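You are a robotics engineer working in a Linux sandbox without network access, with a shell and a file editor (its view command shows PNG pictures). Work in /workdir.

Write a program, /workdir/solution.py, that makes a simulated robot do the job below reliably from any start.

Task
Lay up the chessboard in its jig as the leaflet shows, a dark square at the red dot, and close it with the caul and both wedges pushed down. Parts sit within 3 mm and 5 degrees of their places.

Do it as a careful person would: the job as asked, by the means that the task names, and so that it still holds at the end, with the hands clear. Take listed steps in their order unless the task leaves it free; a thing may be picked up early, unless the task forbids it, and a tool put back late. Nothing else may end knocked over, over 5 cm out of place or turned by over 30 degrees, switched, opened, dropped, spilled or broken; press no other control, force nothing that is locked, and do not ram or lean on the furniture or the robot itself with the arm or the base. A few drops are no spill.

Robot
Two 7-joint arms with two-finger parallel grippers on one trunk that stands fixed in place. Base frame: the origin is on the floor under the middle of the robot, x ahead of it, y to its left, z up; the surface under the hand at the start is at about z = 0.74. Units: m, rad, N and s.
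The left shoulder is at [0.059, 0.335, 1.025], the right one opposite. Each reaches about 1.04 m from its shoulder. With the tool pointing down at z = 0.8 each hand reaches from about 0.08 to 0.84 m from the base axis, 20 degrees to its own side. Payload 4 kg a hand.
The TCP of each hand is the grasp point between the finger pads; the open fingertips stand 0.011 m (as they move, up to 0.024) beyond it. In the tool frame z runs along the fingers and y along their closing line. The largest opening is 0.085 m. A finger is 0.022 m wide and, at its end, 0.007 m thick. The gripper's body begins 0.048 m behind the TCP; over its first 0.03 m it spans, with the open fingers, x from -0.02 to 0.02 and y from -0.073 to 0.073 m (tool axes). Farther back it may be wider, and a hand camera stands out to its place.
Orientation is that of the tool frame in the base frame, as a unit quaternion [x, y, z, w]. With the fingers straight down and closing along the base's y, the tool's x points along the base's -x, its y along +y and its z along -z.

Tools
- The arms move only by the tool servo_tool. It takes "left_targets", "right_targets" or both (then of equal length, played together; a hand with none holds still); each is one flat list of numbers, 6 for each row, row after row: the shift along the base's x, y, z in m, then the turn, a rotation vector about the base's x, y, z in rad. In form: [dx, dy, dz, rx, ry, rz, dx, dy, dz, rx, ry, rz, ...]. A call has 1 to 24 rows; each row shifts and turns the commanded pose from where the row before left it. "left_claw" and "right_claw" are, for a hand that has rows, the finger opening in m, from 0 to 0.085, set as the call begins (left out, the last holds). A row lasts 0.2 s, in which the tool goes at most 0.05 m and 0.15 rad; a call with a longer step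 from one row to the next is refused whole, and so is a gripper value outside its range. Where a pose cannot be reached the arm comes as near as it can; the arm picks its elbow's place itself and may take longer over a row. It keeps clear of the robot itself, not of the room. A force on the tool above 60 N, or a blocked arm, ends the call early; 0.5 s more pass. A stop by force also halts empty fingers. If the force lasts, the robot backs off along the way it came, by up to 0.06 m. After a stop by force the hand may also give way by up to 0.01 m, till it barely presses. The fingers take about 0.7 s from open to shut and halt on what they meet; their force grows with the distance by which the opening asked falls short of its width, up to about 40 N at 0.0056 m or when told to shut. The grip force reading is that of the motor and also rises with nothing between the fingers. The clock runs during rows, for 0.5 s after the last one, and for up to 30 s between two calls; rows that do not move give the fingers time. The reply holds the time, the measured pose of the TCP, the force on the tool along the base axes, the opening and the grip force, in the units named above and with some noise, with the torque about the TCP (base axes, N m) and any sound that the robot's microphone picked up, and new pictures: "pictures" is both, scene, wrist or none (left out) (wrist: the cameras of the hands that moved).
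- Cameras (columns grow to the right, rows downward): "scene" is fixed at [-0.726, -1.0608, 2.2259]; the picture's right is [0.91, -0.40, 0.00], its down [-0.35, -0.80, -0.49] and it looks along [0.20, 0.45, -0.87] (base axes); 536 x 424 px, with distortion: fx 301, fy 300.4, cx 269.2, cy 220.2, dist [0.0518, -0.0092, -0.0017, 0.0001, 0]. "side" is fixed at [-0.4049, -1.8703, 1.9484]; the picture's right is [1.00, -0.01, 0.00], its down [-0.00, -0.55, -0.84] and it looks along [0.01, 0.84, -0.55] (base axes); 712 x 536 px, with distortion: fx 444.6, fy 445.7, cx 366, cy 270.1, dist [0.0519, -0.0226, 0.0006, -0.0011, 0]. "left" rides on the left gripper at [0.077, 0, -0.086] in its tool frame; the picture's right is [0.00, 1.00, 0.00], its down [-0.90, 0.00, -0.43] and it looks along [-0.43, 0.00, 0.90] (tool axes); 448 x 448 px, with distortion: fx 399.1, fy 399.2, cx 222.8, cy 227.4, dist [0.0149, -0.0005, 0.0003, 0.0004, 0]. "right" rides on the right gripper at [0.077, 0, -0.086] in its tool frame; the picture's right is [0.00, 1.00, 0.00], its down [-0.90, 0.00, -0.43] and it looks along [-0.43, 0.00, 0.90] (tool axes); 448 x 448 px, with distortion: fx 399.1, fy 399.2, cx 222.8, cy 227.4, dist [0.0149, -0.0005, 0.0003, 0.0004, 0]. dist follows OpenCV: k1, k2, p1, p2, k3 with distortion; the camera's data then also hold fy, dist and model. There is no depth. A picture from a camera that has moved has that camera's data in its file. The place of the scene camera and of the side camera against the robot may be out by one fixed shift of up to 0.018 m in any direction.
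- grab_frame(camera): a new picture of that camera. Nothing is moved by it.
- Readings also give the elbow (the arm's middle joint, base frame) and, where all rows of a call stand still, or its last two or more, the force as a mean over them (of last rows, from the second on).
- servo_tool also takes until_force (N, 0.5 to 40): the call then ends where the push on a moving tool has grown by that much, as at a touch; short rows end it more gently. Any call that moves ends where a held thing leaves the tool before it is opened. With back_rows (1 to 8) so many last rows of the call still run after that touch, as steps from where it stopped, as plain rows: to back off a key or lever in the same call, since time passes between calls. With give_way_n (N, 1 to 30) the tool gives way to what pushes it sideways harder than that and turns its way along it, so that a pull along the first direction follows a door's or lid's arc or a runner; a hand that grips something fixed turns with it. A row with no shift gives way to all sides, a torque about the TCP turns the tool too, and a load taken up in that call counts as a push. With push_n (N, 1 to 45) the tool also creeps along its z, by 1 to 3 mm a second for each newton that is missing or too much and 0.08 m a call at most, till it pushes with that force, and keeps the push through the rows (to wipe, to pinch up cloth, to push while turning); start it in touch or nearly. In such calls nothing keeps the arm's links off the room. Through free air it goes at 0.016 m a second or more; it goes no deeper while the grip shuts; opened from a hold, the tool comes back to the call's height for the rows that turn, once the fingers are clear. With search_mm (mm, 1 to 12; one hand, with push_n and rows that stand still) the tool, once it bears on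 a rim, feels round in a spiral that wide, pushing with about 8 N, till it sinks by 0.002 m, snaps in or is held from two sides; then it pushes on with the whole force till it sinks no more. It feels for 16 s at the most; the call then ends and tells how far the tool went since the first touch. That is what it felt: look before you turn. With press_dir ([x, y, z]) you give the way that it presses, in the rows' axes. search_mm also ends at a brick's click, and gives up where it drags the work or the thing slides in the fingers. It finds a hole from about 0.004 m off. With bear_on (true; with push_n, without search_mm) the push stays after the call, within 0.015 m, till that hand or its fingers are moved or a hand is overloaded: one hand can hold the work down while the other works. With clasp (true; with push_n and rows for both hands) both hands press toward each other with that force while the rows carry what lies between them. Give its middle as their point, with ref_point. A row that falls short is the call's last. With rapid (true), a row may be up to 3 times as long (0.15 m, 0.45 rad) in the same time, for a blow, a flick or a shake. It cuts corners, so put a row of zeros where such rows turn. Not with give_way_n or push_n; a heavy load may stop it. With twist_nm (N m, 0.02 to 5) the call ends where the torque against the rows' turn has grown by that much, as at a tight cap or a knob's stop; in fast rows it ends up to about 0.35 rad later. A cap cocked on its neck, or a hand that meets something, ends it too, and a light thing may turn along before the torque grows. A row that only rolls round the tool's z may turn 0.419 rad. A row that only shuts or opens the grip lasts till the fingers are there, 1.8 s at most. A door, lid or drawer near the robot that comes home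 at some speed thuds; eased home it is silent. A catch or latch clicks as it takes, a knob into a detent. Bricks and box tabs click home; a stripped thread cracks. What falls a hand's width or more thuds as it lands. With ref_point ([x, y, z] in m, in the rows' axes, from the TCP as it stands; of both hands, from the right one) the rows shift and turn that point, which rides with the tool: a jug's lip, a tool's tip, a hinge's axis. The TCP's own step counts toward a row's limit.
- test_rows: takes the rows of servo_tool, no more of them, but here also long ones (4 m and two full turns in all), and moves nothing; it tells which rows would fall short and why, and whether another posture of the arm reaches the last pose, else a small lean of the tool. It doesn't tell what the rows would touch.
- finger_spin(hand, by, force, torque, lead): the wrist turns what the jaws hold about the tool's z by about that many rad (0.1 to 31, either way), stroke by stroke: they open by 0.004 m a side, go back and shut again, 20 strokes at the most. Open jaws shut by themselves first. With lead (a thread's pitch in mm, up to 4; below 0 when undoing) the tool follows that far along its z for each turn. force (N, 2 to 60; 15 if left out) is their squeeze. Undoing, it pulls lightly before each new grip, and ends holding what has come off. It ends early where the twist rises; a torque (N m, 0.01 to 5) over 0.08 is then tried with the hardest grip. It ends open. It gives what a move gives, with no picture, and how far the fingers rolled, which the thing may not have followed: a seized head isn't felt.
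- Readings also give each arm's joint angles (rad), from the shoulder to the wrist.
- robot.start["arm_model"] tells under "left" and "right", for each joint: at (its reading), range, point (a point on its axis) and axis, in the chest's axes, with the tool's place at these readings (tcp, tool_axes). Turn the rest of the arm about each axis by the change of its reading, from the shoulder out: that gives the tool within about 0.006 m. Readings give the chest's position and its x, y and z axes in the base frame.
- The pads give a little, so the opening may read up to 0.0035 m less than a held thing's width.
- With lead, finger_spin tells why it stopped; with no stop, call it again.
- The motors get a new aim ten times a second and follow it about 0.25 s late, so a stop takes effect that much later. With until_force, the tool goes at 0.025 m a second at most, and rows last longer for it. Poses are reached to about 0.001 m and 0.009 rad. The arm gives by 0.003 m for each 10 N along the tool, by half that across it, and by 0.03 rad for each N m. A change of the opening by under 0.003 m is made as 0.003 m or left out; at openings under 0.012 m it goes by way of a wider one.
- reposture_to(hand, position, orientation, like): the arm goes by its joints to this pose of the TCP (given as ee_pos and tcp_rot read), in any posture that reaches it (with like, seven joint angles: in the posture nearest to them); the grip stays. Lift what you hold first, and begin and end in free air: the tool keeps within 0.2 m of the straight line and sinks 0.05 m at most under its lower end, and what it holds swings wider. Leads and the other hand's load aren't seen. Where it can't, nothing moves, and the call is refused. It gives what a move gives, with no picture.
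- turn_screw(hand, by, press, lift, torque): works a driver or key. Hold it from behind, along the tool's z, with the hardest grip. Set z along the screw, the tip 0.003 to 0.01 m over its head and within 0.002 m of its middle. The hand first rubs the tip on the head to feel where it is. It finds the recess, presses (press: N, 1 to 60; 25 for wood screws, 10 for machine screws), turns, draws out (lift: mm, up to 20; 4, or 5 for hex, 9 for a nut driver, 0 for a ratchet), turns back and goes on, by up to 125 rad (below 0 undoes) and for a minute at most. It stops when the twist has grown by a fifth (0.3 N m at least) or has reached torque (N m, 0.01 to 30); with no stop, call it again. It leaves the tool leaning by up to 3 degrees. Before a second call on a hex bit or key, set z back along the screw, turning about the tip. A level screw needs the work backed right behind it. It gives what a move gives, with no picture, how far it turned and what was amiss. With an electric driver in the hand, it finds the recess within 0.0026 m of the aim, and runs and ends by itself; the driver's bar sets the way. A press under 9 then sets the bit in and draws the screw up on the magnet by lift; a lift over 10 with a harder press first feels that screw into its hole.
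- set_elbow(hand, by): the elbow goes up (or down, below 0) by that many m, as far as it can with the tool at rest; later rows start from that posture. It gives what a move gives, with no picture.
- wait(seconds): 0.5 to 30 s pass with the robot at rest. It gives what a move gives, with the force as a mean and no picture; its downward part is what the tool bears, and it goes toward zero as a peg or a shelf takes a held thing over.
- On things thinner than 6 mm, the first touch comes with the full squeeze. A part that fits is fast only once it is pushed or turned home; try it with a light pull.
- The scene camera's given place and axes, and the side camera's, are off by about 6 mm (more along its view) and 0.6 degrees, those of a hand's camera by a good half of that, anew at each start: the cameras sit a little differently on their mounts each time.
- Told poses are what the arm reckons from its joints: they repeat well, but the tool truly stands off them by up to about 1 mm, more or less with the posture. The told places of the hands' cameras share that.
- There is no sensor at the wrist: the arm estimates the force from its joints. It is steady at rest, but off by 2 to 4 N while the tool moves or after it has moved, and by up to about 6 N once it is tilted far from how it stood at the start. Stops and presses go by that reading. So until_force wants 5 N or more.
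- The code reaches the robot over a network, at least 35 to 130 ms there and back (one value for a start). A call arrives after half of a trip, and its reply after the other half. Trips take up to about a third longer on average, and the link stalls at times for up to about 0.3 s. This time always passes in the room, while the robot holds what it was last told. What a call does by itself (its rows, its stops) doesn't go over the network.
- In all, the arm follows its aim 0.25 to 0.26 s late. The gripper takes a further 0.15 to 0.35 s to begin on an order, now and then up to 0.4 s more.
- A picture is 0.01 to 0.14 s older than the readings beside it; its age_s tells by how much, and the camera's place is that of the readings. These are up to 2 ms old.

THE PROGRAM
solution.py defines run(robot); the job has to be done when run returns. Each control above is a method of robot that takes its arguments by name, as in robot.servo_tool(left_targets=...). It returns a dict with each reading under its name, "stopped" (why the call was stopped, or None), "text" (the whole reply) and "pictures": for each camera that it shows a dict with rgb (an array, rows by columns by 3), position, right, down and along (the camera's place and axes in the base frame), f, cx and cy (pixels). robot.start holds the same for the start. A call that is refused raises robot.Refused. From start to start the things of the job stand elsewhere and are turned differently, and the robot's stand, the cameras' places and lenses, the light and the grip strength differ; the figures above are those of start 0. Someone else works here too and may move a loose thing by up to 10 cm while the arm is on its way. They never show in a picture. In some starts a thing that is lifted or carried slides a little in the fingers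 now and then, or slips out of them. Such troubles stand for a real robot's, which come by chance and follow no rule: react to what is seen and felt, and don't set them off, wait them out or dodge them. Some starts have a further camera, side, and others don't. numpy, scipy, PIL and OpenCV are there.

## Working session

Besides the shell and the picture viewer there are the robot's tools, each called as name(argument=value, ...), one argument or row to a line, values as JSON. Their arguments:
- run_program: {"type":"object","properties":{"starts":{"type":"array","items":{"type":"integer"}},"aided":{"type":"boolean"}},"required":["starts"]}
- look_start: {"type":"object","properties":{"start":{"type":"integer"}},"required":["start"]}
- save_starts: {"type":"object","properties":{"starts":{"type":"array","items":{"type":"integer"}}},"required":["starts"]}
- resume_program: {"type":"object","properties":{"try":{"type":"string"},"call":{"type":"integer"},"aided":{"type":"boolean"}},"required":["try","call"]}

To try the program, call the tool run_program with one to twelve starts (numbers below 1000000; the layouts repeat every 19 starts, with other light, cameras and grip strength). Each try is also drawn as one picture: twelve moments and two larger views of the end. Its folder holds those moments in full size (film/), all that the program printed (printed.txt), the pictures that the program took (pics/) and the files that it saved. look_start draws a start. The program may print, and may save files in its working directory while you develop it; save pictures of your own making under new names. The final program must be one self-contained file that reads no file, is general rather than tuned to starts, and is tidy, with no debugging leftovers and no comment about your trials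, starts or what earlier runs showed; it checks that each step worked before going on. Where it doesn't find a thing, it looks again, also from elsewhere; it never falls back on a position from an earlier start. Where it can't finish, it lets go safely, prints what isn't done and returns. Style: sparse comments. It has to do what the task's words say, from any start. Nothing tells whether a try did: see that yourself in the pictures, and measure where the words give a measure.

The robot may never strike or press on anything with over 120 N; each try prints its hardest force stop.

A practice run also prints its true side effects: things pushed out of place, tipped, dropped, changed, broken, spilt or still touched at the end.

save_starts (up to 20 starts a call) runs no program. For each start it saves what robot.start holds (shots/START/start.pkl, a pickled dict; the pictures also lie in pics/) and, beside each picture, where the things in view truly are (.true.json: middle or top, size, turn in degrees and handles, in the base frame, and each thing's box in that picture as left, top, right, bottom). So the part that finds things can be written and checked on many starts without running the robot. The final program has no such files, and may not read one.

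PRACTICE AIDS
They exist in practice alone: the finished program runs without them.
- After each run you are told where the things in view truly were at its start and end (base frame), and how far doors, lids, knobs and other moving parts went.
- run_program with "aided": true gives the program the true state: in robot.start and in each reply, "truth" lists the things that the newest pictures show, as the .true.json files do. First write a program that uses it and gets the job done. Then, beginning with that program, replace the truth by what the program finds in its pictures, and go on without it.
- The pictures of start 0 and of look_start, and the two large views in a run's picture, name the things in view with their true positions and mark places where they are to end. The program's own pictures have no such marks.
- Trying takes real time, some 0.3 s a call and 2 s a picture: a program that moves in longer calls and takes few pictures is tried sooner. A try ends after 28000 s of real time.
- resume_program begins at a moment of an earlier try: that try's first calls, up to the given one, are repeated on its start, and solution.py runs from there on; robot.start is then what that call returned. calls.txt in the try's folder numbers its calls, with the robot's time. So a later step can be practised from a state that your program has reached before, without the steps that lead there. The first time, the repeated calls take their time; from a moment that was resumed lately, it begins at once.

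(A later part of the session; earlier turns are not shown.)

```bash
cd /workdir; cat src/f_job.py
```

```text
# ---------------------------------------------------------------- the job

class Job:
    def __init__(self, robot):
        self.robot = robot
        self.arms = [Arm(robot, 'left'), Arm(robot, 'right')]
        self.bench = Bench()
        self.planner = Planner(self.bench, self.arms)
        self.ready = False
        self.record = self.failures = 0

    def reposture(self, arm, joints):
        """Take up a fresh posture at the parking place, going there by the joints from high up."""
        high = shifted(arm.aim, arm.park[:3, 3] + 0.1 * X - arm.aim[:3, 3])
        route = self.planner.route(arm, arm.aim, arm.joints, high, arm.opening)
        arm.follow(route[0] if route else [shifted(arm.aim, (high[2, 3] - arm.aim[2, 3]) * Z)])
        arm.reposture(arm.park, joints)
        say('reposture', arm.name, joints.round(1), arm.joints.round(1))

    def travel(self, arm, goals, opening=OPEN, **options):
        """Take the empty hand to the first of the poses that it has a way to; False if there's none."""
        def way(start, joints):
            return next(filter(None, (self.planner.route(arm, start, joints, goal, opening) for goal in goals)), None)

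        goals = list(itertools.islice(goals, 12))
        route = way(arm.aim, arm.joints)
        for fresh in arm.postures(arm.park):
            if not route and way(arm.park, fresh):
                self.reposture(arm, fresh)
                route = way(arm.aim, arm.joints)
        if route:
            arm.move(route[0], claw=opening, **options)
        return bool(route)

    def make_room(self, arm):
        for other in self.arms:
            if other is not arm and other.off(other.park, 0.02, 0.1):
                self.travel(other, [other.park])

    def survey(self):
        views = []
        for arm in self.arms:
            for x, y in ((0.48, 0.15), (0.75, 0.15), (0.75, 0.46), (0.48, 0.46)):
                if self.travel(arm, [arm.lookout(x, y)], picture=True):
                    views.append(arm.view())
        return views

    def look_at(self, arm, point, distance, yaws):
        self.make_room(arm)
        if self.travel(arm, self.planner.vantages(arm, point, distance, yaws), picture=True):
            return [arm.view()]
        return []

    def look_around(self):
        """Views of the table from other places than the survey's, and farther out."""
        points = ((0.6, 0.2), (0.3, 0.12), (0.33, 0.45), (0.6, 0.68), (0.85, 0.5))
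        return [view for arm in self.arms for x, y in points
                for view in self.look_at(arm, np.array([x, y * arm.side, self.bench.level]), 0.4, arm.quarters())]

    def glance(self):
        """A view of the place where a hand was last at work."""
        arm = max(self.arms, key=lambda arm: norm(arm.aim[:3, 3] - arm.park[:3, 3]))
        return self.look_at(arm, np.r_[arm.aim[:2, 3], self.bench.level], 0.33, arm.quarters())

    def inspect(self):
        """Two views of the jig."""
        arm = min(self.arms, key=lambda arm: norm(arm.aim[:3, 3] - self.bench.centre))
        return [view for yaw in arm.quarters()[:2] for view in self.look_at(arm, self.bench.centre, 0.29, [yaw])]

    def prepare(self):
        """Find the jig, fit both cameras to it and find the parts."""
        bench = self.bench
        for arm in self.arms:
            arm.camera = Camera()
            if abs(arm.joints[0]) > np.pi / 2:
                self.reposture(arm, next(arm.postures(arm.park)))
        views = self.survey()
        bench.find_fixtures(views)
        if self.failures:
            views += self.look_around()
            bench.find_fixtures(views)
        if not bench.jig:
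            raise Setback('the jig was not found')
        for arm in reversed(self.arms):
            for yaw in (180, 90, 0, -90):
                views += self.look_at(arm, bench.centre, 0.29, [yaw * DEG])
            met = bench.calibrate(arm.camera, [view for view in views if view.camera is arm.camera])
            say('calibrated', arm.name, round(met, 2), bench.jig.middle)
            if met < 0.7:
                raise Setback('the jig was not seen clearly')
        if not bench.find_dot(views):
            raise Setback('the red dot was not found')
        bench.search(views)
        bench.map_clutter(views)
        self.ready = True
        say('found', len(bench.loose), 'dark end', bench.dark_end)

    def approach(self, planning, plan):
        """Bring a hand over the plan's part and plan anew from a close look; returns that plan."""
        kind = plan.taking.part.kind
        for _ in range(3):
            arm = plan.taking.arm
            self.make_room(arm)
            if plan.posture is not None:
                self.reposture(arm, plan.posture)
            if not self.travel(arm, [plan.taking.hover], picture=True):
                raise Setback('no way to the %s was found' % kind)
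            part = self.bench.confirm(plan.taking.part, [arm.view()])
            say('confirmed', kind, part and ((part.middle - plan.taking.part.middle) * 1000).round(1), 'by', arm.name, (hand_angles(arm.T) / DEG).round())
            plan = part and planning([part])
            if not plan:
                raise Setback('the %s is not as it was' % kind)
            if plan.taking.arm is arm and plan.posture is None and not arm.off(plan.taking.hover, 0.015, 0.2):
                return plan
        raise Setback('the hand did not settle over the %s' % kind)

    def fetch(self, planning, plan):
        """Pick up the plan's part and carry it to the goal; returns the arm."""
        try:
            plan = self.approach(planning, plan)
        finally:
            self.planner.tried.append(plan.taking)
        bench, taking = self.bench, plan.taking
        arm, part, kind = taking.arm, taking.part, taking.part.kind
        arm.move([taking.hover], claw=taking.opening)
        arm.move([taking.above(0.025)], until_force=10, picture=True)
        if not bench.stays(part, arm.view()):
            raise Setback('the %s has moved' % kind)
        arm.move([taking.T], until_force=10)
        arm.trim(taking.T)
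        arm.grip(0)
        if abs(arm.opening - taking.width) > 3.5 * MM:
            raise Setback('the grip missed the %s' % kind)
        bench.loose.remove(part)
        arm.held = taking.held
        self.carry(arm, [plan.goal])
        return arm

    def carry(self, arm, goals):
        for goal in goals:
            route = self.planner.route(arm, arm.aim, arm.joints, goal, arm.opening, arm.held)
            if route:
                return arm.move(route[0], step=0.021, picture=True)
        raise Setback('no way to carry the %s was found' % arm.held.kind)

    def insert(self, arm):
        """Put the held part between its walls: one end first, against its wall, then the other."""
        bench, above = self.bench, arm.aim
        for _ in range(3):
            view = arm.view()
            held = bench.in_hand(arm.held, view)
            if not held:
                raise Setback('the %s is not seen in the hand' % arm.held.kind)
            arm.held = held
            bench.sight_jig(view, arm.load)
            tilted, dipped, against, level, down = [T @ inverse(held.T) for T in entry(bench, arm.load)]
            if not self.planner.clear(arm, bodies(down, arm.opening), -MM):
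                raise Setback('the %s has slid in the hand' % held.kind)
            arm.move([tilted])
            arm.trim(tilted)
            if not arm.feel([dipped], 8):
                arm.feel([against], 8, step=MM)
                say('against', ((arm.T - against)[:3, 3] * 1000).round(1), np.round(arm.reply[arm.name + '_contact_force'], 1))
                arm.move([shifted(level, (arm.aim - against)[:3, 3])], turn=0.03)
                if not arm.feel([down], 12, step=2 * MM):
                    arm.feel([shifted(down, -8 * MM * Z)], 7, step=2 * MM)
                say('down', ((arm.T - down)[:3, 3] * 1000).round(1), np.round(arm.reply[arm.name + '_contact_force'], 1))
                if (arm.T - down)[2, 3] < (5 * MM if held.kind == 'wedge' else 0):
                    return
            say('NOT IN')
            arm.move([shifted(arm.aim, 0.035 * Z), above], picture=True)
        raise Setback('the %s does not go in' % held.kind)

    def lower(self, arm):
        """Lower the held part until it bears on what is below; returns it as it will lie there."""
        arm.feel([shifted(arm.aim, (self.bench.level - 8 * MM - arm.load.corners[..., 2].min()) * Z)], 7)
        return let_down(arm.load, self.bench.things())

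    def let_go(self, arm, part):
        arm.held = None
        self.bench.loose.append(part)
        arm.grip(arm.opening + RELEASE)
        return self.check(arm, part)

    def check(self, arm, part):
        """Lift the hand off a part; returns the part as it is then seen."""
        arm.move([shifted(arm.aim, 0.03 * Z)], step=0.01)
        arm.move([shifted(arm.aim, (HOVER - 0.03) * Z)], claw=OPEN, picture=True)
        seen = self.bench.confirm(part, [arm.view()])
        if not seen:
            raise Setback('the %s is not where it was left' % part.kind)
        say('lies', self.bench.error(seen))
        return seen

    def poke(self, tip, push, force):
        """Bring shut fingertips down to a point and push on; returns the arm and whether it met the force."""
        for arm in sorted(self.arms, key=lambda arm: norm(arm.aim[:3, 3] - tip)):
            self.make_room(arm)
            if self.travel(arm, self.planner.pointings(arm, tip + 0.03 * Z), 0.0):
                arm.move([shifted(arm.aim, -0.03 * Z)], until_force=10)
                met = arm.feel([shifted(arm.aim, push)], force, step=2 * MM)
                say('poked', met, ((apply(arm.T, finger_reach(0) * Z) - tip) * 1000).round(1), np.round(arm.reply[arm.name + '_contact_force'], 1))
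                arm.move([shifted(arm.T, -8 * MM * unit(push))], step=2 * MM)
                return arm, met
        raise Setback('the jig is out of reach')

    def drive_home(self, part):
        """Push a strip toward the fence, or a wedge down; returns the part as it is then seen."""
        home, way = self.bench.place(self.bench.done), self.bench.jig.T[:3, 1]
        half, gap = home.shape.half, (home.middle - part.middle) @ way
        if part.kind == 'wedge':
            arm, met = self.poke(part.middle + (half[2] + 6 * MM) * Z, -0.03 * Z, 25)
            if not met:
                raise Setback('the wedge was not felt')
        else:
            behind = home.middle - (half[2] - 7 * MM) * Z - (gap + half[1] + 0.02) * way
            arm, _ = self.poke(behind, (gap + 0.014) * way, 8)
        part.T = home.T
        return self.check(arm, part)

    def set_aside(self, arm):
        """Carry what a hand holds to a free place on the table."""
        kind = arm.held.kind
        spots = self.planner.spots(arm, arm.held, arm.opening, self.bench.free_places(kind, arm.side), list(resting(kind)))
        self.carry(arm, itertools.islice(spots, 24))

    def hand_over(self, giver):
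        """Pass the held part to the other hand, which takes it by its other two faces; returns that arm."""
        taker, = set(self.arms) - {giver}
        giver.held = self.bench.in_hand(giver.held, giver.view()) or giver.held
        part = giver.load
        T, width = counter_grip(part, giver.T)
        if not self.travel(taker, [T @ pose(-0.06 * Z)], width + 0.024):
            raise Setback('the hands cannot meet')
        taker.move([T], until_force=10)
        taker.grip(0)
        if abs(taker.opening - width) > 3.5 * MM:
            raise Setback('the grip missed the %s' % part.kind)
        taker.held, giver.held = part.at(inverse(taker.T) @ part.T), None
        giver.grip(giver.opening + 0.024)
        giver.move([giver.aim @ pose(-0.06 * Z)])
        self.travel(giver, [giver.park])
        return taker

    def drag(self, part):
        """Press on a part that can't be gripped where it lies, and slide it to where it can."""
        arms = sorted(self.arms, key=lambda arm: norm(arm.shoulder - part.middle))
        for shift, arm in itertools.product(self.planner.slides(part)[:4], arms):
            self.make_room(arm)
            if self.travel(arm, (shifted(T, 0.04 * Z) for T in self.planner.touches(arm, part, shift)), 0.0, picture=True):
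                say('DRAG', part.kind, part.middle, shift, arm.name, hand_angles(arm.aim) / DEG)
                if not self.bench.stays(part, arm.view()) or not arm.feel([shifted(arm.aim, -0.051 * Z)], 6):
                    raise Setback('the %s has moved' % part.kind)
                pressing = shifted(arm.aim, -3.5 * MM * Z)
                arm.follow([pressing, shifted(pressing, shift)], step=5 * MM)
                part.T = shifted(part.T, shift)
                return self.check(arm, part)
        raise Setback('no way to take the %s was found' % part.kind)

    def restage(self, part):
        """Put a part where and how it can be taken to the jig, or else a step nearer to that."""
        rests = list(resting(part.kind))
        plannings = [functools.partial(self.planner.staging, rests=some) for some in (rests[:1], rests[1:3], rests[3:])]
        if part.kind != 'wedge' and not upright(part):
            plannings[0] = self.planner.passing
        for planning in plannings:
            plan = planning([part])
            if plan:
                say('STAGING', part.kind, part.middle, plannings.index(planning), upright(part), plan.goal[:3, 3])
                arm = self.fetch(planning, plan)
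                if planning == self.planner.passing:
                    arm = self.hand_over(arm)
                    self.set_aside(arm)
                return self.let_go(arm, self.lower(arm))
        return self.drag(part)

    def study(self, part):
        """Look closely at a part from three sides."""
        arm = min(self.arms, key=lambda arm: norm(arm.shoulder - part.middle))
        yaws = hand_angles(arm.aim)[0] + np.array([0, 2, -2])
        part = self.bench.confirm(part, [view for yaw in yaws for view in self.look_at(arm, part.middle, 0.22, [yaw])])
        say('studied', part and (part.kind, part.middle, part.T[2, :3]))
        if not part:
            raise Setback('a part is not where it seemed to be')
        return part

    def lay(self, parts):
        """Lay one of the parts in the jig and return it, or else clear the way for that."""
        bench, kind = self.bench, parts[0].kind
        odd = sorted(filter(bench.perched, bench.loose), key=lambda part: -part.middle[2])
        plan = not odd and self.planner.laying(parts)
        if not plan:
            part = self.study((odd or parts)[self.failures // 4 % len(odd or parts)])
            plan = part.kind == kind and len(odd) < 2 and self.planner.laying([part])
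            if not plan:
                self.restage(part)
                return None
        arm = self.fetch(self.planner.laying, plan)
        self.insert(arm)
        part = self.let_go(arm, set_down(bench))
        if not bench.entered(part):
            raise Setback('the %s did not go in' % kind)
        return part

    def advance(self):
        """Take the next step toward having one more part in its place."""
        bench, kind = self.bench, ORDER[self.bench.done]
        parts = [part for part in bench.loose if part.kind == kind]
        if not parts:
            raise Setback('no %s was found' % kind)
        part = max(filter(bench.entered, parts), key=lambda part: bench.error(part)[1], default=None) or self.lay(parts)
        if not part:
            return
        if kind == 'wedge' or not bench.at_home(part):
            part = self.drive_home(part)
        if not bench.at_home(part):
            raise Setback('the %s is not in its place' % kind)
        bench.loose.remove(part)
        bench.done += 1

    def free(self, arm):
        """Set down what a hand holds and draw the hand up."""
        arm.halt()
        if arm.held and arm.opening > 8 * MM:
            try:
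                arm.move([self.planner.raised(arm.aim, 0.055, arm.opening, arm.held)], picture=True)
                arm.held = self.bench.in_hand(arm.held, arm.view()) or arm.held
                self.set_aside(arm)
            except Setback:
                arm.halt()
        if arm.held and arm.opening > 8 * MM:
            self.bench.loose.append(self.lower(arm))
        arm.held = None
        if 8 * MM < arm.opening < OPEN - RELEASE:
            arm.grip(arm.opening + RELEASE)
        arm.follow([self.planner.raised(arm.aim, 0.075, arm.opening, None)], step=0.02)

    def recover(self):
        """Free the hands and look until every part is accounted for; after repeated failures, begin afresh."""
        bench = self.bench
        for arm in sorted(self.arms, key=lambda arm: bool(arm.held)):
            self.free(arm)
        if not self.ready:
            return
        looks = [self.glance, self.inspect, self.survey, self.look_around]
        if self.failures % 3 == 0:
            for arm in self.arms:
                self.reposture(arm, next(arm.postures(arm.park)))
            views = self.survey() + self.inspect()
            bench.loose = []
            bench.search(views)
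            if bench.complete:
                return bench.review(views)
            looks = [self.look_around]
        for look in looks:
            bench.take_stock(look())
            if bench.complete:
                break
        say('stock', bench.done, [(p.kind[0], (p.middle * 1000).round().astype(int).tolist()) for p in bench.loose])

    def work(self):
        """Go on from whatever state the bench is in until the board is laid up and closed."""
        bench = self.bench
        if self.failures:
            self.recover()
        if not self.ready:
            self.prepare()
        for _ in range(40):
            if bench.done == len(ORDER):
                bench.review(self.inspect())
            if bench.done == len(ORDER):
                return
            self.advance()
            if bench.done > self.record:
                self.record, self.failures, self.planner.tried = bench.done, 0, []
        raise Setback('the parts do not stay in their places')

    def run(self):
        troubles, trouble = (Setback, self.robot.Refused), None
        while self.failures < 11:
            try:
                self.work()
                break
            except troubles as error:
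                say('SETBACK', error)
                print('Setback with %d of %d parts laid: %s.' % (self.bench.done, len(ORDER), error))
                trouble = error
                self.failures += 1
        for arm in self.arms:
            with contextlib.suppress(*troubles):
                self.free(arm)
                self.travel(arm, [arm.park])
        if self.bench.done < len(ORDER):
            print('Not done: %s; still to lay: %s.' % (trouble, ', '.join(ORDER[self.bench.done:])))


def run(robot):
    Job(robot).run()
```

```bash
cd /workdir; cat src/e_plan.py; cat src/d_arm.py
```

```text
# ---------------------------------------------------------------- planning

OPEN = 0.085
EYE, GAZE = np.array([0.077, 0, -0.086]), np.array([-0.43, 0, 0.90])
LEANS = DEG * np.array(sorted(itertools.product((0, -12, 12, -24, 24, -36), (0, -12, 12, -24, 24)), key=norm))
PITCHES = np.array([0, 11, -11, 22, -22, 33, -33, 45, -45]) * DEG
HOVER = 0.075
RELEASE = 4 * MM

# How far toward the camera from a part's middle it may be gripped and how deep, in mm, the best first.
GRIPS = {'strip': ((0, 12, -12, 24, -24, 40, -40, 60, -60), (13, 9, 5.5)),
         'caul': ((25, 38, 52, 66), (10, 6.5)),
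         'wedge': ((0, 2.5, -2.5, 7, -7, 13, -13), (14, 10, 7))}

# The tilt in degrees; in mm the low edge's height and distance from its wall, and the first and last shift to the fence.
ENTRIES = {'strip': (3.5, 5.7, 3, 0, 0), 'caul': (3.5, 5.7, 3, 0, 4), 'wedge': (12, 16.1, 2.5, -1.6, 0)}


class Taking(collections.namedtuple('Taking', 'cost arm part T width opening')):
    def above(self, distance):
        """The tool drawn up from the grasp, in the plane of its fingers."""
        across = self.T[:3, 1]
        return shifted(self.T, distance * unit(Z - across[2] * across))

    @property
    def hover(self):
        return self.above(HOVER)

    @property
    def held(self):
        return self.part.at(inverse(self.T) @ self.part.T)


Plan = collections.namedtuple('Plan', 'taking posture goal')


def set_down(bench):
    """The next part where the hand leaves it: a strip with a finger's room beside it, the caul midway in its gap."""
    part = bench.place(bench.done)
    short = {'strip': 17 * MM, 'caul': 2.5 * MM, 'wedge': 0}[part.kind]
    return part.at(shifted(part.T, -short * bench.jig.T[:3, 1]))


def entry(bench, part):
    """Poses of a part on its way into the jig: tilted above it, dipped in, against the wall, level, nearly down."""
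    spot, jig = set_down(bench), bench.jig.T
    edge = shifted(jig, spot.middle - jig[:3, 3]) @ pose(-spot.shape.half * [1, 0, 1])
    T = min((spot.T @ pose(turn=flip) for flip in SYMMETRIES[part.kind]), key=lambda T: norm(turn_between(T, part.T)))
    tilt, dip, off, first, last = ENTRIES[part.kind]
    steps = [(off, first, dip + 20, tilt), (off, first, dip, tilt), (-1.5, first, dip, tilt),
             (-1.2, first, dip, 0), (-0.3, last, 3, 0)]
    return [edge @ pose(MM * np.array(step[:3]), -step[3] * DEG * Y) @ inverse(edge) @ T for step in steps]


def overlook(T, kind):
    """Above a pose in the jig, where the camera sees both the held part and the walls it goes between."""
    toward_camera = unit(T[:3, 0] * [1, 1, 0])
    return shifted(T, 0.05 * Z + toward_camera * (-0.03 if kind == 'wedge' else 0.035))


def counter_grip(part, tool):
    """The pose and width with which a second hand grips a held part: by its far end and its other two faces."""
    along = part.T[:3, 0] * np.sign((part.middle - tool[:3, 3]) @ part.T[:3, 0])
    back = tool[:3, 1] * np.sign(tool[2, 1])
    back = unit(back - along * (back @ along))
    T = np.eye(4)
    T[:3, :3] = np.transpose([along, np.cross(along, back), -back])
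    _, half_width, half_depth = np.abs(T[:3, :3].T @ part.T[:3, :3]) @ part.shape.half
    T[:3, 3] = part.middle + 0.05 * along + (half_depth - 12 * MM + finger_reach(2 * half_width)) * back
    return T, 2 * half_width


def bodies(T, opening, held=None):
    hand = Thing('hand', T, hand_shape(opening))
    return [hand, held.at(T @ held.T)] if held else [hand]


class Planner:
    def __init__(self, bench, arms):
        self.bench, self.arms = bench, arms
        self.tried = []

    def clear(self, arm, movers, margin, *but):
        bench = self.bench
        other, = set(self.arms) - {arm}
        tall = bench.leaflets + (bodies(other.aim, other.opening, other.held) if other.held else bodies(other.park, OPEN))
        return clearance(movers, bench.things(*but, *bench.leaflets)) > margin and clearance(movers, tall) > 10 * MM

    def raised(self, T, height, opening, held):
        lowest = min(body.corners[..., 2].min() for body in bodies(T, opening, held))
        return shifted(T, max(0, self.bench.level + height - lowest) * Z)

    def route(self, arm, start, joints, goal, opening, held=None, but=()):
        """A clear path up, across and down, low with a load, and the joint angles at its end; or None."""
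        for height in (0.035, 0.055, 0.08, 0.12, 0.2)[0 if held else 1:]:
            ends = [self.raised(T, height, opening, held) for T in (start, goal)]
            blocked = False
            for long_way in (False, True):
                across = sweep(*ends, long_way)
                after = arm.rehearse([start, *across, goal], joints)
                if after is not None:
                    if all(self.clear(arm, bodies(T, opening, held), 10 * MM, *but) for T in across):
                        return [*across, goal], after
                    blocked = True
            if not blocked:
                return None

    def vantages(self, arm, point, distance, yaws):
        """Poses from which the camera faces a point, the most upright first."""
        for (pitch, roll), yaw in itertools.product(LEANS, yaws):
            T = hand_pose((0, 0, 0), yaw, pitch, roll)
            T = shifted(T, point - apply(T, EYE + distance * GAZE))
            if arm.reaches(T) and self.clear(arm, bodies(T, OPEN), 0.02):
                yield T

    def pointings(self, arm, tip):
        """Poses with the shut fingertips at a point and square to the jig, the most upright first."""
        square = heading(self.bench.jig.T[:3, 0])
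        yaws = sorted((square, square + np.pi), key=lambda yaw: abs(wrap(yaw - hand_angles(arm.aim)[0])))
        for pitch, yaw in itertools.product(PITCHES[:5], yaws):
            T = hand_pose(tip, yaw, pitch) @ pose(-finger_reach(0) * Z)
            if arm.reaches(shifted(T, HOVER * Z)) and arm.reaches(shifted(T, -0.02 * Z)):
                yield T

    def departures(self, arm):
        """Where a route may begin: as the arm stands, or else in a fresh posture."""
        yield None, arm.aim, arm.joints
        for joints in arm.postures(arm.park):
            yield joints, arm.park, joints

    def grasps(self, part):
        """Ways to take hold of a part, as (cost, tool pose, width)."""
        axes, half = part.T[:3, :3].T, part.shape.half
        up = np.abs(axes[:, 2]).argmax()
        for across in (k for k in range(3) if k != up and half[k] < 0.03):
            z = axes[up] * np.sign(axes[up, 2])
            frame = pose(part.middle)
            frame[:3, :3] = np.transpose([np.cross(axes[across], z), axes[across], z])
            tip = pose(-finger_reach(2 * half[across]) * Z)
            on_taper = part.kind == 'wedge' and across > 0
            offsets, depths = map(enumerate, GRIPS[part.kind])
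            for flip, pitch, (i, offset), (j, depth) in itertools.product((0, np.pi), PITCHES, offsets, depths):
                T = frame @ pose(turn=flip * Z) @ hand_pose((-offset * MM, 0, half[up] - depth * MM), 0, pitch) @ tip
                yield abs(pitch) / (11 * DEG) + 0.5 * i + j * j + 6 * on_taper, T, 2 * half[across]

    def exhausted(self, arm, T):
        """Whether a grasp like this one has been tried twice without the job getting any further."""
        near = [taking.T for taking in self.tried if taking.arm is arm and norm((taking.T - T)[:3, 3]) < 0.03]
        return sum(norm(turn_between(other, T)) < 8 * DEG for other in near) > 1

    def takings(self, parts):
        """Grasps that an arm reaches, with wide and narrow openings, the best first."""
        options = []
        for part in parts:
            for (cost, T, width), arm in itertools.product(self.grasps(part), self.arms):
                if arm.reaches(T) and arm.reaches(shifted(T, HOVER * Z)) and not self.exhausted(arm, T):
                    turn = abs(wrap(heading(T[:3, 1]) - heading(arm.aim[:3, 1])))
                    cost += norm(T[:3, 3] - arm.aim[:3, 3]) + 0.2 * turn + 2 * (arm.side * part.middle[1] < -0.05)
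                    options += [Taking(cost + 1.5 * k, arm, part, T, width, width + 2 * spare)
                                for k, spare in enumerate((7 * MM, 4.5 * MM, 2.5 * MM))]
        return sorted(options, key=lambda option: option.cost)

    def roomy(self, taking, *but):
        return self.clear(taking.arm, bodies(taking.T, taking.opening), 1.5 * MM, *but)

    def plan(self, takings, targets):
        """The first taking with a way to it and on to one of the poses that targets(taking) gives for the tool."""
        for attempt in range(3):
            budget = 25
            for taking in takings:
                arm, part = taking.arm, taking.part
                goals = list(itertools.islice(targets(taking), 3))
                if not goals or not self.roomy(taking, part):
                    continue
                budget -= 1
                departure = next(itertools.islice(self.departures(arm), attempt, None), None)
                if budget < 0 or not departure:
                    break
                way = self.route(arm, *departure[1:], taking.hover, taking.opening)
                joints = way and arm.rehearse([taking.hover, taking.T], way[1])
                for goal in goals if way and joints is not None else []:
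                    if self.route(arm, taking.T, joints, goal, taking.width, taking.held, [part]):
                        return Plan(taking, departure[0], goal)

    def fits(self, arm, T, width, *but):
        """Whether the hand can stand at a pose and open there."""
        return T[2, 2] < -0.55 and arm.reaches(T) and self.clear(arm, bodies(T, width + RELEASE), 0.5 * MM, *but)

    def laying(self, parts):
        """A plan that takes one of the parts straight to the next place in the jig."""
        spot = set_down(self.bench)

        def targets(taking):
            for flip in SYMMETRIES[spot.kind] if spot.kind != 'wedge' or taking.width > 0.025 else []:
                T = spot.T @ pose(turn=flip) @ inverse(taking.held.T)
                if taking.arm.reaches(overlook(T, spot.kind)) and self.fits(taking.arm, T, taking.width, taking.part):
                    yield overlook(T, spot.kind)

        return self.plan(self.takings(filter(upright, parts)), targets)

    def spots(self, arm, held, width, places, rests, *but):
        """Tool poses above those of the places where a held part can be set down in one of the rests."""
        for rest, flip in itertools.product(rests, SYMMETRIES[held.kind]):
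            T = rest @ pose(turn=flip) @ inverse(held.T)
            lowest = bodies(T, width + RELEASE)[0].corners[..., 2].min()
            for place in places if T[2, 2] < -0.55 and lowest > MM else []:
                above = shifted(place @ T, 0.04 * Z)
                if arm.reaches(above) and self.fits(arm, place @ T, width, *but):
                    yield above

    def staging(self, parts, rests):
        """A plan that takes one of the parts to a free place on the table and leaves it in one of the rests."""
        places = {arm: self.bench.free_places(parts[0].kind, arm.side) for arm in self.arms}
        return self.plan(self.takings(parts), lambda t: self.spots(t.arm, t.held, t.width, places[t.arm], rests, t.part))

    def passing(self, parts):
        """A plan that holds out a long part, by one end and rolled aside, for the other hand to take."""
        def targets(taking):
            other, = set(self.arms) - {taking.arm}
            pitch = np.arcsin(taking.held.T[2, 0] * -np.sign(taking.held.T[0, 0]))
            for x, yaw in itertools.product((0.45, 0.52), (0, np.pi)) if taking.held.T[0, 3] < -0.03 else []:
                rolled = pose((x, 0, self.bench.level + 0.085), -taking.arm.side * np.pi / 4 * X)
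                T = rolled @ hand_pose((0, 0, 0), yaw, pitch)
                if taking.arm.reaches(T) and other.reaches(counter_grip(taking.held.at(T @ taking.held.T), T)[0]):
                    yield T

        return self.plan(self.takings(parts), targets)

    def slides(self, part):
        """Level shifts of a part, past everything else, after which it can be gripped; the best first."""
        bench, options = self.bench, []
        for distance, angle in itertools.product((0.03, 0.07, 0.12), heading(part.T[:3, 0]) + np.arange(8) * np.pi / 4):
            shift = distance * np.array([np.cos(angle), np.sin(angle), 0])
            way = [part.at(shifted(part.T, share * shift + 2 * MM * Z)) for share in np.linspace(0, 1, 9)]
            before, after = (min(clearance([some], bench.things(part)) for some in ends) for ends in (way[:1], way))
            if after > min(before, 0) - MM and (bench.perched(part) or bench.cluttered(way[-1]) <= bench.cluttered(part)):
                costs = (taking.cost for taking in self.takings(way[-1:])[:300] if self.roomy(taking, part))
                options += [(cost + 10 * distance, shift) for cost in itertools.islice(costs, 1)]
        return [shift for _, shift in sorted(options, key=lambda option: option[0])]

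    def touches(self, arm, part, shift):
        """Poses with the edge of the shut fingertips on top of a part, from which the hand can make a shift."""
        yaws = hand_angles(arm.aim)[0] + np.array([0, 1, -1, 2, -2, 3, -3, 4]) * np.pi / 4
        top = part.middle + np.abs(part.T[2, :3]) @ (part.shape.half * (np.abs(part.T[2, :3]) > 0.7)) * Z
        for pitch, share, yaw in itertools.product(PITCHES, (0, 0.4, -0.4), yaws):
            at = top + share * part.shape.half[0] * part.T[:3, 0]
            T = hand_pose(at, yaw, pitch) @ pose(-finger_reach(0) * Z - np.sign(pitch) * 11 * MM * X)
            ends = [T, shifted(T, 0.04 * Z), shifted(T, shift)]
            if all(arm.reaches(end) and self.clear(arm, bodies(end, 0.0), 2 * MM, part) for end in ends):
                yield T

# ---------------------------------------------------------------- arms

class Setback(Exception):
    """A step didn't work; the job goes on after a fresh look."""


DOWN = pose(turn=np.pi * Y)


def hand_pose(at, yaw, pitch=0.0, roll=0.0):
    """Fingers down; at yaw 0 the camera is on the robot's side, and pitch leans the hand toward the camera."""
    return pose(at, yaw * Z) @ pose(turn=-pitch * Y) @ pose(turn=roll * X) @ DOWN


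def hand_angles(T):
    return Rotation.from_matrix((T @ DOWN)[:3, :3]).as_euler('ZYX') * [1, -1, 1]


def sweep(A, B, long_way=False):
    """Poses from A to B, a row apart, with the hand turning either way round."""
    angles = hand_angles(A)
    change, shift = wrap(hand_angles(B) - angles), B[:3, 3] - A[:3, 3]
    change[0] -= long_way * np.copysign(2 * np.pi, change[0])
    count = int(max(norm(shift) / 0.04, norm(change) / 0.125)) + 1
    return [hand_pose(A[:3, 3] + s * shift, *(angles + s * change)) for s in np.linspace(0, 1, count + 1)]


def rows_between(A, B, step, turn=0.14):
    change = np.r_[B[:3, 3] - A[:3, 3], turn_between(A, B)]
    count = int(max(norm(change[:3]) / step, norm(change[3:]) / turn)) + 1
    return [change / count] * count


def poses_along(path, step, turn):
    T = path[0]
    for A, B in zip(path, path[1:]):
        for row in rows_between(A, B, step, turn):
            T = shifted(turned(T, row[3:]), row[:3])
            yield T


class Arm:
    WRIST = 0.31
    SPAN = (0.27, 0.712)

    def __init__(self, robot, name):
        self.robot, self.name, self.side = robot, name, 1 if name == 'left' else -1
        self.camera = Camera()
        model = robot.start['arm_model'][name]
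        chest = pose(robot.start['chest position'])
        chest[:3, :3] = np.transpose(robot.start['chest axes'])
        tool = pose(model['tcp'])
        tool[:3, :3] = np.transpose(model['tool_axes'])
        self.rest, self.rest_tool, self.limits = np.array(model['at']), chest @ tool, np.array(model['range'])
        self.points, self.axes = apply(chest, model['point']), unit(np.array(model['axis']) @ chest[:3, :3].T)
        self.shoulder = self.points[1]
        self.note(robot.start)
        self.aim = self.T
        self.held = None
        self.park = self.lookout(0.48, 0.46)

    def lookout(self, x, y):
        """A pose high over the arm's own side of the table, with the camera looking down."""
        return hand_pose((x, y * self.side, 1.09), np.pi, -22 * DEG)

    def quarters(self):
        """The four yaws square to the base, the nearest to the hand's own first."""
        return sorted(np.arange(4) * np.pi / 2, key=lambda yaw: abs(wrap(yaw - hand_angles(self.aim)[0])))

    def note(self, reply):
        self.reply = reply
        self.T = pose(reply[self.name + '_ee_pos'], Rotation.from_quat(reply[self.name + '_tcp_rot']).as_rotvec())
        self.joints = np.array(reply[self.name + '_joint angles'])
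        self.opening = reply[self.name + '_width']

    def forward(self, joints):
        T, axes, points = np.eye(4), [], []
        for axis, point, angle in zip(self.axes, self.points, joints - self.rest):
            axes.append(T[:3, :3] @ axis)
            points.append(apply(T, point))
            link = pose(turn=axis * angle)
            link[:3, 3] = point - link[:3, :3] @ point
            T = T @ link
        T = T @ self.rest_tool
        return T, np.hstack([np.cross(axes, T[:3, 3] - points), axes]).T

    def solve(self, joints, goal, free=np.ones(7), rounds=2):
        for _ in range(rounds):
            T, J = self.forward(joints)
            J = J * free
            error = np.r_[goal[:3, 3] - T[:3, 3], turn_between(T, goal)]
            step = J.T @ np.linalg.solve(J @ J.T + 1e-5 * np.eye(6), error)
            joints = joints + step / max(1, np.abs(step).max() / 0.4)
        return joints

    def allowed(self, joints, margin=0.08):
        return (joints > self.limits[:, 0] + margin).all() and (joints < self.limits[:, 1] - margin).all()

    def stretch(self, T):
        return norm(T[:3, 3] - self.WRIST * T[:3, 2] - self.shoulder)

    def reaches(self, T):
        return self.SPAN[0] < self.stretch(T) < self.SPAN[1]

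    def postures(self, T):
        """Elbow-up joint angles for a pose, the least swivelled first."""
        wrist = T[:3, 3] - self.WRIST * T[:3, 2] - self.shoulder
        for swivel in (-0.2, 0.3, -0.6, 0.7, -1.0):
            joints = np.array([heading(wrist) * self.axes[0, 2], 0.7, swivel, 1.4, 0, 1.0, 0])
            now, J = self.forward(joints)
            joints[6] = turn_between(now, T) @ J[3:, 6]
            joints = wrap(self.solve(joints, T, np.arange(7) != 2, 12))
            now = self.forward(joints)[0]
            if self.allowed(joints, 0.2) and norm(now[:3, 3] - T[:3, 3]) < MM and norm(turn_between(now, T)) < 0.01:
                yield joints

    def rehearse(self, path, joints):
        """The joint angles after following a path, or None if it leaves the arm's range."""
        if max(map(self.stretch, path)) > self.SPAN[1] + 0.012:
            return None
        for T in poses_along(path, 0.05, 0.2):
            joints = self.solve(joints, T)
            if not self.allowed(joints):
                return None
        return joints

    def servo(self, rows, picture=False, **options):
        """Play rows; returns the reason if they were stopped."""
        if 'claw' in options:
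            options[self.name + '_claw'] = float(np.clip(options.pop('claw'), 0, 0.085))
        for first in range(0, len(rows), 24):
            if picture and first + 24 >= len(rows):
                options['pictures'] = 'wrist'
            targets = [float(v) for row in rows[first:first + 24] for v in row]
            self.note(self.robot.servo_tool(**{self.name + '_targets': targets}, **options))
            if self.reply['stopped']:
                self.aim = self.T
                break
        return self.reply['stopped']

    def follow(self, path, step=0.041, turn=0.14, **options):
        """Go through the poses; returns the reason if stopped on the way."""
        rows = [row for A, B in zip([self.aim, *path], path) for row in rows_between(A, B, step, turn)]
        self.aim = path[-1]
        return self.servo(rows + [np.zeros(6)], **options)

    def move(self, path, **options):
        """Go through the poses, which must not be hindered."""
        stopped = self.follow(path, **options)
        if stopped:
            raise Setback(stopped)
        self.arrive(path[-1])

    def arrive(self, T):
        if self.off(T, 3.5 * MM, 0.035) and not self.off(T, 10 * MM, 0.1):
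            self.trim(T, 1.5 * MM)
        if self.off(T, 3.5 * MM, 0.035):
            self.aim = self.T
            raise Setback('the %s hand fell short' % self.name)

    def feel(self, path, force, **options):
        """Go through the poses until the hand meets a force; returns whether it did."""
        stopped = self.follow(path, until_force=force, **options)
        if stopped and 'as much as was asked' not in stopped:
            raise Setback(stopped)
        return bool(stopped)

    def halt(self):
        self.note(self.robot.wait(seconds=0.5))

    @property
    def load(self):
        return self.held.at(self.T @ self.held.T)

    def off(self, T, distance, angle):
        return norm(T[:3, 3] - self.T[:3, 3]) > distance or norm(turn_between(self.T, T)) > angle

    def trim(self, T, within=0.5 * MM):
        """Correct what is left between the measured pose and the one wanted."""
        for _ in range(3):
            if not self.off(T, within, within / 0.1):
                break
            stopped = self.servo(rows_between(self.T, T, 0.01) + [np.zeros(6)])
            if stopped:
                raise Setback(stopped)
        self.aim = T

    def reposture(self, T, joints):
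        self.note(self.robot.reposture_to(hand=self.name, position=T[:3, 3].tolist(), like=joints.tolist(),
                                          orientation=Rotation.from_matrix(T[:3, :3]).as_quat().tolist()))
        self.aim = self.T if self.reply['stopped'] else T
        self.arrive(T)

    def grip(self, opening):
        return self.servo([np.zeros(6)] * 5, claw=opening)

    def view(self):
        picture = self.reply['pictures'].get(self.name) or self.robot.grab_frame(camera=self.name)['pictures'][self.name]
        return View(picture, self.camera, self.T, self.opening)
```

```bash
cd /workdir; cat src/c_find.py
```

```text
# ---------------------------------------------------------------- finding things

CELL = 3 * MM
WORKSPACE = np.array([[0.15, -0.9], [1.15, 0.9]])
ORDER = ['strip'] * 8 + ['caul'] + ['wedge'] * 2
SYMMETRIES = {'strip': [0 * X, np.pi * X], 'caul': [0 * X, *np.pi * np.eye(3)], 'wedge': [0 * X]}
FLAT, ANY_WAY, LEANING = np.array([[1, 1, 0, 0, 0, 1], [1, 1, 0.3, 0.3, 0.3, 1], [1, 1, 0.5, 1, 1, 1]])


def resting(kind):
    """The ways a part can lie on a level face, the one it has in the jig first."""
    shape = SHAPES[kind]
    for face in (4, 2, 3, 0, 1, 5) if kind == 'wedge' else (4, 2):
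        normal = shape.normals[0, face]
        axis = X if abs(normal[2]) > 0.99 else unit(np.cross(Z, normal))
        yield pose(shape.offsets[0, face] * Z, axis * np.arccos(-normal[2]))


def upright(part):
    """Whether a part has the side up that it has in the jig."""
    return max((part.T @ pose(turn=flip))[2, 2] for flip in SYMMETRIES[part.kind]) > 0.7


def nudged(thing, x, frame=None):
    """The thing shifted and turned in a frame, by default the base's axes at its own origin."""
    frame = pose(thing.middle) if frame is None else frame
    return thing.at(frame @ pose(x[:3], x[3:6]) @ inverse(frame) @ thing.T)


def overhead(views, z, paints, known):
    """Cells of a level plane, how much each looks like each material, and how many views show it."""
    rims = np.concatenate([v.on_level(v.size * np.array([[0, 0], [0, 1], [1, 0], [1, 1]]), z)[:, :2] for v in views])
    low, high = np.clip([rims.min(0), rims.max(0)], *WORKSPACE)
    x, y = np.meshgrid(*(np.arange(a, b + CELL, CELL) for a, b in zip(low, high)))
    cells = np.dstack([x, y, np.full_like(x, z)])
    total = sum(cv2.remap(v.likeness(paints, known), (v.project(cells) / 2).astype(np.float32), None, cv2.INTER_LINEAR)
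                for v in views)
    return cells, total[..., :-1] / np.maximum(total[..., -1:], 1), total[..., -1]


def sightings(kind, views, z, known, headings=range(0, 360, 4)):
    """Places and headings where the view from above resembles a kind of thing, the likeliest first."""
    thing = Thing(kind, np.eye(4))
    half = int(norm(thing.shape.half[:2]) / CELL) + 4
    x, y = np.meshgrid(*[np.arange(-half, half + 1) * CELL] * 2)
    _, owner, paint, _ = cast(100 * Z, unit(np.dstack([x, y, np.full_like(x, -100)])).reshape(-1, 3), [thing])
    paints = np.unique(paint[owner == 0])
    patterns = [cv2.GaussianBlur(((paint == p) / (paint == p).sum()).reshape(x.shape).astype(np.float32), (0, 0), 0.7)
                for p in paints]
    cells, likeness, _ = overhead(views, z, paints, known)
    best, yaw = np.full(cells.shape[:2], -1.0), np.zeros(cells.shape[:2])
    for degrees in headings:
        turn = cv2.getRotationMatrix2D((half, half), -degrees, 1)
        scores = [cv2.filter2D(likeness[..., k], -1, cv2.warpAffine(pattern, turn, x.shape), borderType=cv2.BORDER_CONSTANT)
                  for k, pattern in enumerate(patterns)]
        score = np.min(scores, 0)
        yaw[score > best] = degrees * DEG
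        best = np.maximum(best, score)
    peaks = (best >= cv2.dilate(best, np.ones((9, 9)))) & (best > 0.02)
    order = np.argsort(-best[peaks])
    return list(zip(cells[peaks][order], yaw[peaks][order], best[peaks][order]))


def refit(thing, views, others, sigma, reaches, frame=None):
    """The thing moved so that its edges meet those in the views, and the share that did."""
    x, met = adjust(lambda x: [(v, nudged(thing, x, frame), others) for v in views], sigma, reaches)
    return nudged(thing, x, frame), met


def loose_by(shift, turn, freedom=FLAT):
    return np.repeat([shift, turn], 3) * np.maximum(freedom, 1e-3)


def judged(thing, views, others):
    """The shares of a thing's picture that fit it and that only it explains, and the latter's area."""
    shown, fitting, gain = sum(view.judge(thing, others) for view in views)
    return fitting / max(shown, 1), gain / max(shown, 1), gain


def fitted(guess, views, others, freedom, slides=(0, -1, 1, -2, 2, -3, 3)):
    """A part fitted to the views from a rough guess, after its merit; that is 0 if it isn't there."""
    sigma = loose_by(0.006, 0.3 if guess.kind == 'wedge' else 0.08, freedom)
    part, met = refit(guess, views, others, sigma, (10, 5, 3))
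    if guess.kind != 'wedge':
        slid = [part.at(part.T @ pose(k * SQUARE * X, k * np.pi * Z)) for k in slides]
        part, met = refit(max(slid, key=lambda t: judged(t, views, others)[2]), views, others, sigma, (10, 3, 2))
    fit, own, gain = judged(part, views, others)
    return gain * (0.3 + met) * (fit > 0.55 and own > 0.2 and met > 0.5), part


def best_views(thing, views, others, least):
    shares = [(view.shows(thing, others), view) for view in views]
    return [view for share, view in sorted(shares, key=lambda pair: -pair[0])[:3] if share > least]


def let_down(thing, others):
    """The part as it would come to rest on whatever lies under it."""
    points = thing.lattice(0.97)
    sky = thing.middle + 100 * Z
    rays = unit(points - sky)
    heights = sky[2] + rays[:, 2] * cast(sky, rays, others)[0]
    slopes = np.array(list(itertools.product(np.linspace(-0.4, 0.4, 41), repeat=2)))
    lifts = (heights - points[:, 2] - slopes @ (points - thing.middle)[:, :2].T).max(1)
    best = (lifts + 0.1 * MM * norm(slopes)).argmin()
    return nudged(thing, np.r_[lifts[best] * Z, slopes[best, 1], -slopes[best, 0], 0])


class Bench:
    """What is known of the table and the things on it."""

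    def __init__(self):
        self.table = Thing('table', pose(0.74 * Z))
        self.jig = self.clutter = None
        self.leaflets, self.loose = [], []
        self.dark_end = 0
        self.done = 0

    @property
    def level(self):
        return self.table.middle[2]

    def place(self, index):
        """The part that belongs in the jig as number index, in its place."""
        if index < 8:
            T = pose((0, -(index + 0.5) * SQUARE, PLATE + 9 * MM), (index + self.dark_end) * np.pi * Z)
        else:
            T = pose(MM * np.array([(0, -200, 27), (52, -219.3, 33), (-52, -219.3, 33)][index - 8]))
        return Thing(ORDER[index], self.jig.T @ T)

    @property
    def centre(self):
        return apply(self.jig.T, (0, -5 * SQUARE, PLATE))

    def error(self, part):
        """How far a part is from the next place: along the jig's axes in mm, and in degrees."""
        home = self.place(self.done)
        turn = min(norm(turn_between(part.T, home.T @ pose(turn=flip))) for flip in SYMMETRIES[part.kind])
        return np.r_[(part.middle - home.middle) @ self.jig.T[:3, :3] / MM, turn / DEG].round(1)

    def at_home(self, part):
        limits = (3, 3, 3, 8) if part.kind == 'wedge' else (2.5, 2.5, 3, 4)
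        return (np.abs(self.error(part)) < limits).all()

    def entered(self, part):
        """Whether a part is between its walls the right way round, so that a push takes it to the next place."""
        limits = {'strip': (3, 200, 3, 8), 'caul': (2.5, 1.8, 3, 4), 'wedge': (3, 4, 12, 10)}[part.kind]
        return (np.abs(self.error(part)) < limits).all()

    def perched(self, part):
        """Whether a part lies on something other than the table."""
        return np.sort(part.corners[0, :, 2])[:4].mean() > self.level + 3 * MM

    @property
    def laid(self):
        return [self.place(index) for index in range(self.done)]

    def things(self, *but):
        return [t for t in (self.table, self.jig, *self.leaflets, *self.loose, *self.laid) if t and t not in but]

    def find_fixtures(self, views):
        self.leaflets = []
        for at, yaw, score in sightings('foot', views, self.level, [], range(-135, -44)):
            if score > 0.06 and all(norm(at - t.middle) > 0.45 for t in self.leaflets):
                leaflet = Thing('leaflet', pose(at, yaw * Z))
                self.leaflets.append(refit(leaflet, views, [self.table], loose_by(0.01, 0.04), (15, 8))[0])
        for at, yaw, score in sightings('jig', views, self.level + PLATE, self.leaflets)[:1]:
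            if score > 0.12:
                jig = Thing('jig', pose(at - PLATE * Z, yaw * Z))
                self.jig = refit(jig, views, [self.table], loose_by(0.01, 0.04), (12, 6))[0]

    def calibrate(self, camera, views):
        """Fit a camera's mount and the jig's place to views of the jig from all sides."""
        mount, jig = camera.error, self.jig

        def arrange(x):
            camera.error = mount @ pose(x[6:9], x[9:])
            return [(view, nudged(jig, x), [self.table]) for view in views]

        x, met = adjust(arrange, np.r_[loose_by(0.005, 0.01), loose_by(0.005, 0.01, 1)], (12, 8, 5, 3, 2))
        self.jig = arrange(x)[0][1]
        return met

    def missing(self, kind):
        return ORDER[self.done:].count(kind) - sum(part.kind == kind for part in self.loose)

    @property
    def complete(self):
        return not any(map(self.missing, ORDER))

    def guesses(self, kind, at, yaw, view, others):
        """Poses of a part that could be behind a sighting: in a pocket, or every way up on the table or on something."""
        for place in map(self.place, range(max(self.done, 9), len(ORDER))):
            if kind == 'wedge' and norm(place.middle - at) < 0.04:
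                yield place, ANY_WAY
        pixel = view.project(at)
        turns = np.arange(8) * np.pi / 4 if kind == 'wedge' else [0]
        for rest, turn in itertools.product(resting(kind), turns):
            seen_at = self.level + rest[2, 3] * (1 if kind == 'wedge' else 1.5)
            flat = Thing(kind, pose((*view.on_level(pixel, seen_at)[:2], self.level), (yaw + turn) * Z) @ rest)
            yield flat, FLAT
            lift = let_down(flat, others).middle[2] - flat.middle[2]
            if lift > 2 * MM:
                parallax = view.on_level(pixel, seen_at + lift) - view.on_level(pixel, seen_at)
                yield let_down(flat.at(shifted(flat.T, parallax)), others), ANY_WAY

    def leanings(self, kind, at, yaw, views, others):
        """The likeliest poses of a part that stands on an edge, on the table or in the jig, and leans on something."""
        pixel, guesses = views[0].project(at), []
        turns, tips = (np.arange(8) * np.pi / 4, (X, -X, Y, -Y)) if kind == 'wedge' else ([0], (X, -X))
        for rest, turn, tip, floor in itertools.product(resting(kind), turns, tips, (0, PLATE)):
            guess = Thing(kind, pose(turn=(yaw + turn) * Z) @ pose(turn=0.6 * tip) @ rest)
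            guess.T[:3, 3] = views[0].on_level(pixel, self.level + floor + guess.middle[2] - guess.corners[..., 2].min())
            if -8 * MM < clearance([guess], [thing for thing in others if thing is not self.table]) < 4 * MM:
                guesses.append(guess)
        return sorted(guesses, key=lambda guess: -judged(guess, views, others)[2])[:16]

    def identify(self, kind, at, yaw, views, others, last=None):
        """The part that best explains a sighting, or None; last is how it lay before."""
        views = best_views(let_down(Thing(kind, pose(at, yaw * Z)), others), views, others, 0.2)
        if not views:
            return None
        fits = [fitted(guess, views, others, freedom) for guess, freedom in self.guesses(kind, at, yaw, views[0], others)]
        leaning = [fitted(guess, views, others, LEANING) for guess in self.leanings(kind, at, yaw, views, others)]
        fits += [(0.9 * merit, part) for merit, part in leaning]
        fits = [(merit, part) for merit, part in fits if merit and clearance([part], others) > -4 * MM]
        if last:
            merit, part = fitted(last, views, others, FLAT, slides=[0])
            fits.append((1.15 * merit, part))
        merit, part = max(fits, key=lambda pair: pair[0], default=(0, None))
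        return part if merit else None

    def search(self, views):
        """Look for the parts that are unaccounted for, at the height of the table and of the board."""
        for kind, lift in itertools.product(dict.fromkeys(ORDER), (0, 0.03)):
            if views and self.missing(kind):
                seen_at = self.level + lift + SHAPES[kind].half[2] * (1 if kind == 'wedge' else 1.5)
                likely = sightings(kind, views, seen_at, self.things(self.table, self.jig))
                for at, yaw, _ in likely[:3 * self.missing(kind) + 2]:
                    part = self.missing(kind) and self.identify(kind, at, yaw, views, self.things())
                    if part:
                        self.loose.append(part)

    def update(self, parts, views):
        """Forget those of the parts whose places the views show to be empty."""
        for part in parts:
            showing = best_views(part, views, self.things(part), 0.5)
            if showing and judged(part, showing, self.things(part))[0] < 0.5:
                self.loose.remove(part)

    def review(self, views):
        """Count the parts as laid only up to the first that isn't seen in its place."""
        laid, self.done = self.laid, 0
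        self.loose += laid
        for part in laid:
            others = self.things(part)
            showing = best_views(part, views, others, 0.15)
            if showing:
                seen, met = refit(part, showing, others, loose_by(2 * MM, 0.02), (6, 3, 2))
                say('review', self.error(seen), round(met, 2), round(judged(seen, showing, others)[0], 2))
                if met + judged(seen, showing, others)[0] < 1.1 or not self.at_home(seen):
                    part.T = seen.T
                    break
            self.loose.remove(part)
            self.done += 1

    def take_stock(self, views):
        self.update(list(self.loose), views)
        self.search(views)

    def map_clutter(self, views):
        """Note where the table isn't seen to be bare, apart from the places of the parts."""
        cells, likeness, _ = overhead(views, self.level, [TABLE], self.things(self.table))
        sky = self.centre + 100 * Z
        parts = cast(sky, unit(cells - sky).reshape(-1, 3), self.loose)[1].reshape(cells.shape[:2]) >= 0
        clutter = np.uint8((likeness[..., 0] <= 0) & ~cv2.dilate(np.uint8(parts), np.ones((7, 7))).astype(bool))
        clutter = cv2.morphologyEx(clutter, cv2.MORPH_OPEN, np.ones((3, 3)))
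        self.clutter = cells[::2, ::2][clutter[::2, ::2] > 0]

    def cluttered(self, part):
        return (norm(self.clutter[:, None, :2] - part.lattice()[:, :2]).min(1) < 0.01).sum()

    def free_places(self, kind, side):
        """Frames on the table with room around a part, the nearest to an arm's side of the jig first."""
        half = SHAPES[kind].half[:2] + (0.05 if kind == 'wedge' else 0.025)
        taken = np.concatenate([self.clutter, *(part.lattice() for part in self.loose)])[:, :2]
        best = self.centre[:2] + (-0.1, 0.2 * side)
        grid = np.array(list(itertools.product(np.arange(0.36, 0.75, 0.03), np.arange(-0.54, 0.55, 0.03))))
        places = [pose((*at, self.level), quarter * np.pi / 2 * Z) for at in sorted(grid, key=lambda at: norm(at - best))
                  for quarter in range(4) if (np.abs(taken - at) > np.roll(half, quarter)).any(1).all()]
        return places[:40]

    def find_dot(self, views):
        """Note at which end of the fence the red dot is; False if it isn't seen."""
        for end, side in enumerate((1, -1)):
            pixels = [view.project(apply(self.jig.T, RED_DOT * [side, 1, 1])) for view in views]
            if any(view.inside(p) and view.sample(p[None])[0, 1] > 0.75 for view, p in zip(views, pixels)):
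                self.dark_end = end
                return True
        return False

    def sight_jig(self, view, *hiding):
        """Bring the jig's place into line with what this hand sees of it now."""
        jig, rest = self.jig, [self.table, *self.loose, *hiding]

        def arrange(x):
            self.jig = nudged(jig, x, pose(view.tool[:3, 3]))
            group = [self.jig, *self.laid]
            return [(view, thing, [t for t in rest + group if t is not thing]) for thing in group[:1] + group[1:9][-2:]]

        x, met = adjust(arrange, loose_by(MM, 0.002, [1, 1, 0.2, 0, 0, 1]), (4, 2, 2))
        arrange(x * (met > 0.4))
        say('jig', (x[[0, 1, 2, 5]] * 1000).round(1), round(met, 2))

    def confirm(self, part, views):
        """Update a part and its neighbours from close views; returns the part, or None if it's gone."""
        self.update([other for other in self.loose if other is not part], views)
        self.loose.remove(part)
        found = self.identify(part.kind, part.middle, heading(part.T[:3, 0]), views, self.things(), part)
        self.loose += [found] * bool(found)
        self.search(views)
        return found

    def stays(self, part, view):
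        """Whether a part is still where it was."""
        seen, met = refit(part, [view], self.things(part), loose_by(2 * MM, 0.02), (4, 2))
        say('stays', round(met, 2), round(judged(seen, [view], self.things(part))[0], 2), ((seen.middle - part.middle) * 1000).round(1))
        return met + judged(seen, [view], self.things(part))[0] > 1.1 and norm(seen.middle - part.middle) < 2.5 * MM

    def in_hand(self, held, view):
        """The held part as the hand's camera shows it, in the tool's frame; None if it isn't there."""
        part, others, grip = held.at(view.tool @ held.T), self.things(), view.tool @ pose(0.02 * Z)
        sigma = np.array([2 * MM, MM, 2.5 * MM, 0.02, 0.02 if held.kind == 'wedge' else 0.08, 0.004])
        best = (0, None, 0)
        for slide, sink, swing in itertools.product((0, -0.012, 0.012), (0, 0.006), (0, -0.2, 0.2)):
            guess = nudged(part, np.array([slide, 0, sink, 0, swing, 0]), grip)
            seen, met = refit(guess, [view], others, sigma, (6, 3, 2, 1), grip)
            fit = judged(seen, [view], others)[0]
            best = max(best, (fit * met * (0.8 if slide or sink or swing else 1), seen, fit), key=lambda entry: entry[0])
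            if best[0] > 0.65:
                break
        say('in hand', round(best[0], 2), round(best[2], 2), best[1] and (apply(inverse(grip), best[1].middle) - apply(inverse(grip), part.middle)).round(4) * 1000, best[1] and (turn_between(part.T, best[1].T) @ grip[:3, :3] / DEG).round(1))
        return held.at(inverse(view.tool) @ best[1].T) if best[0] > 0.3 else None
```

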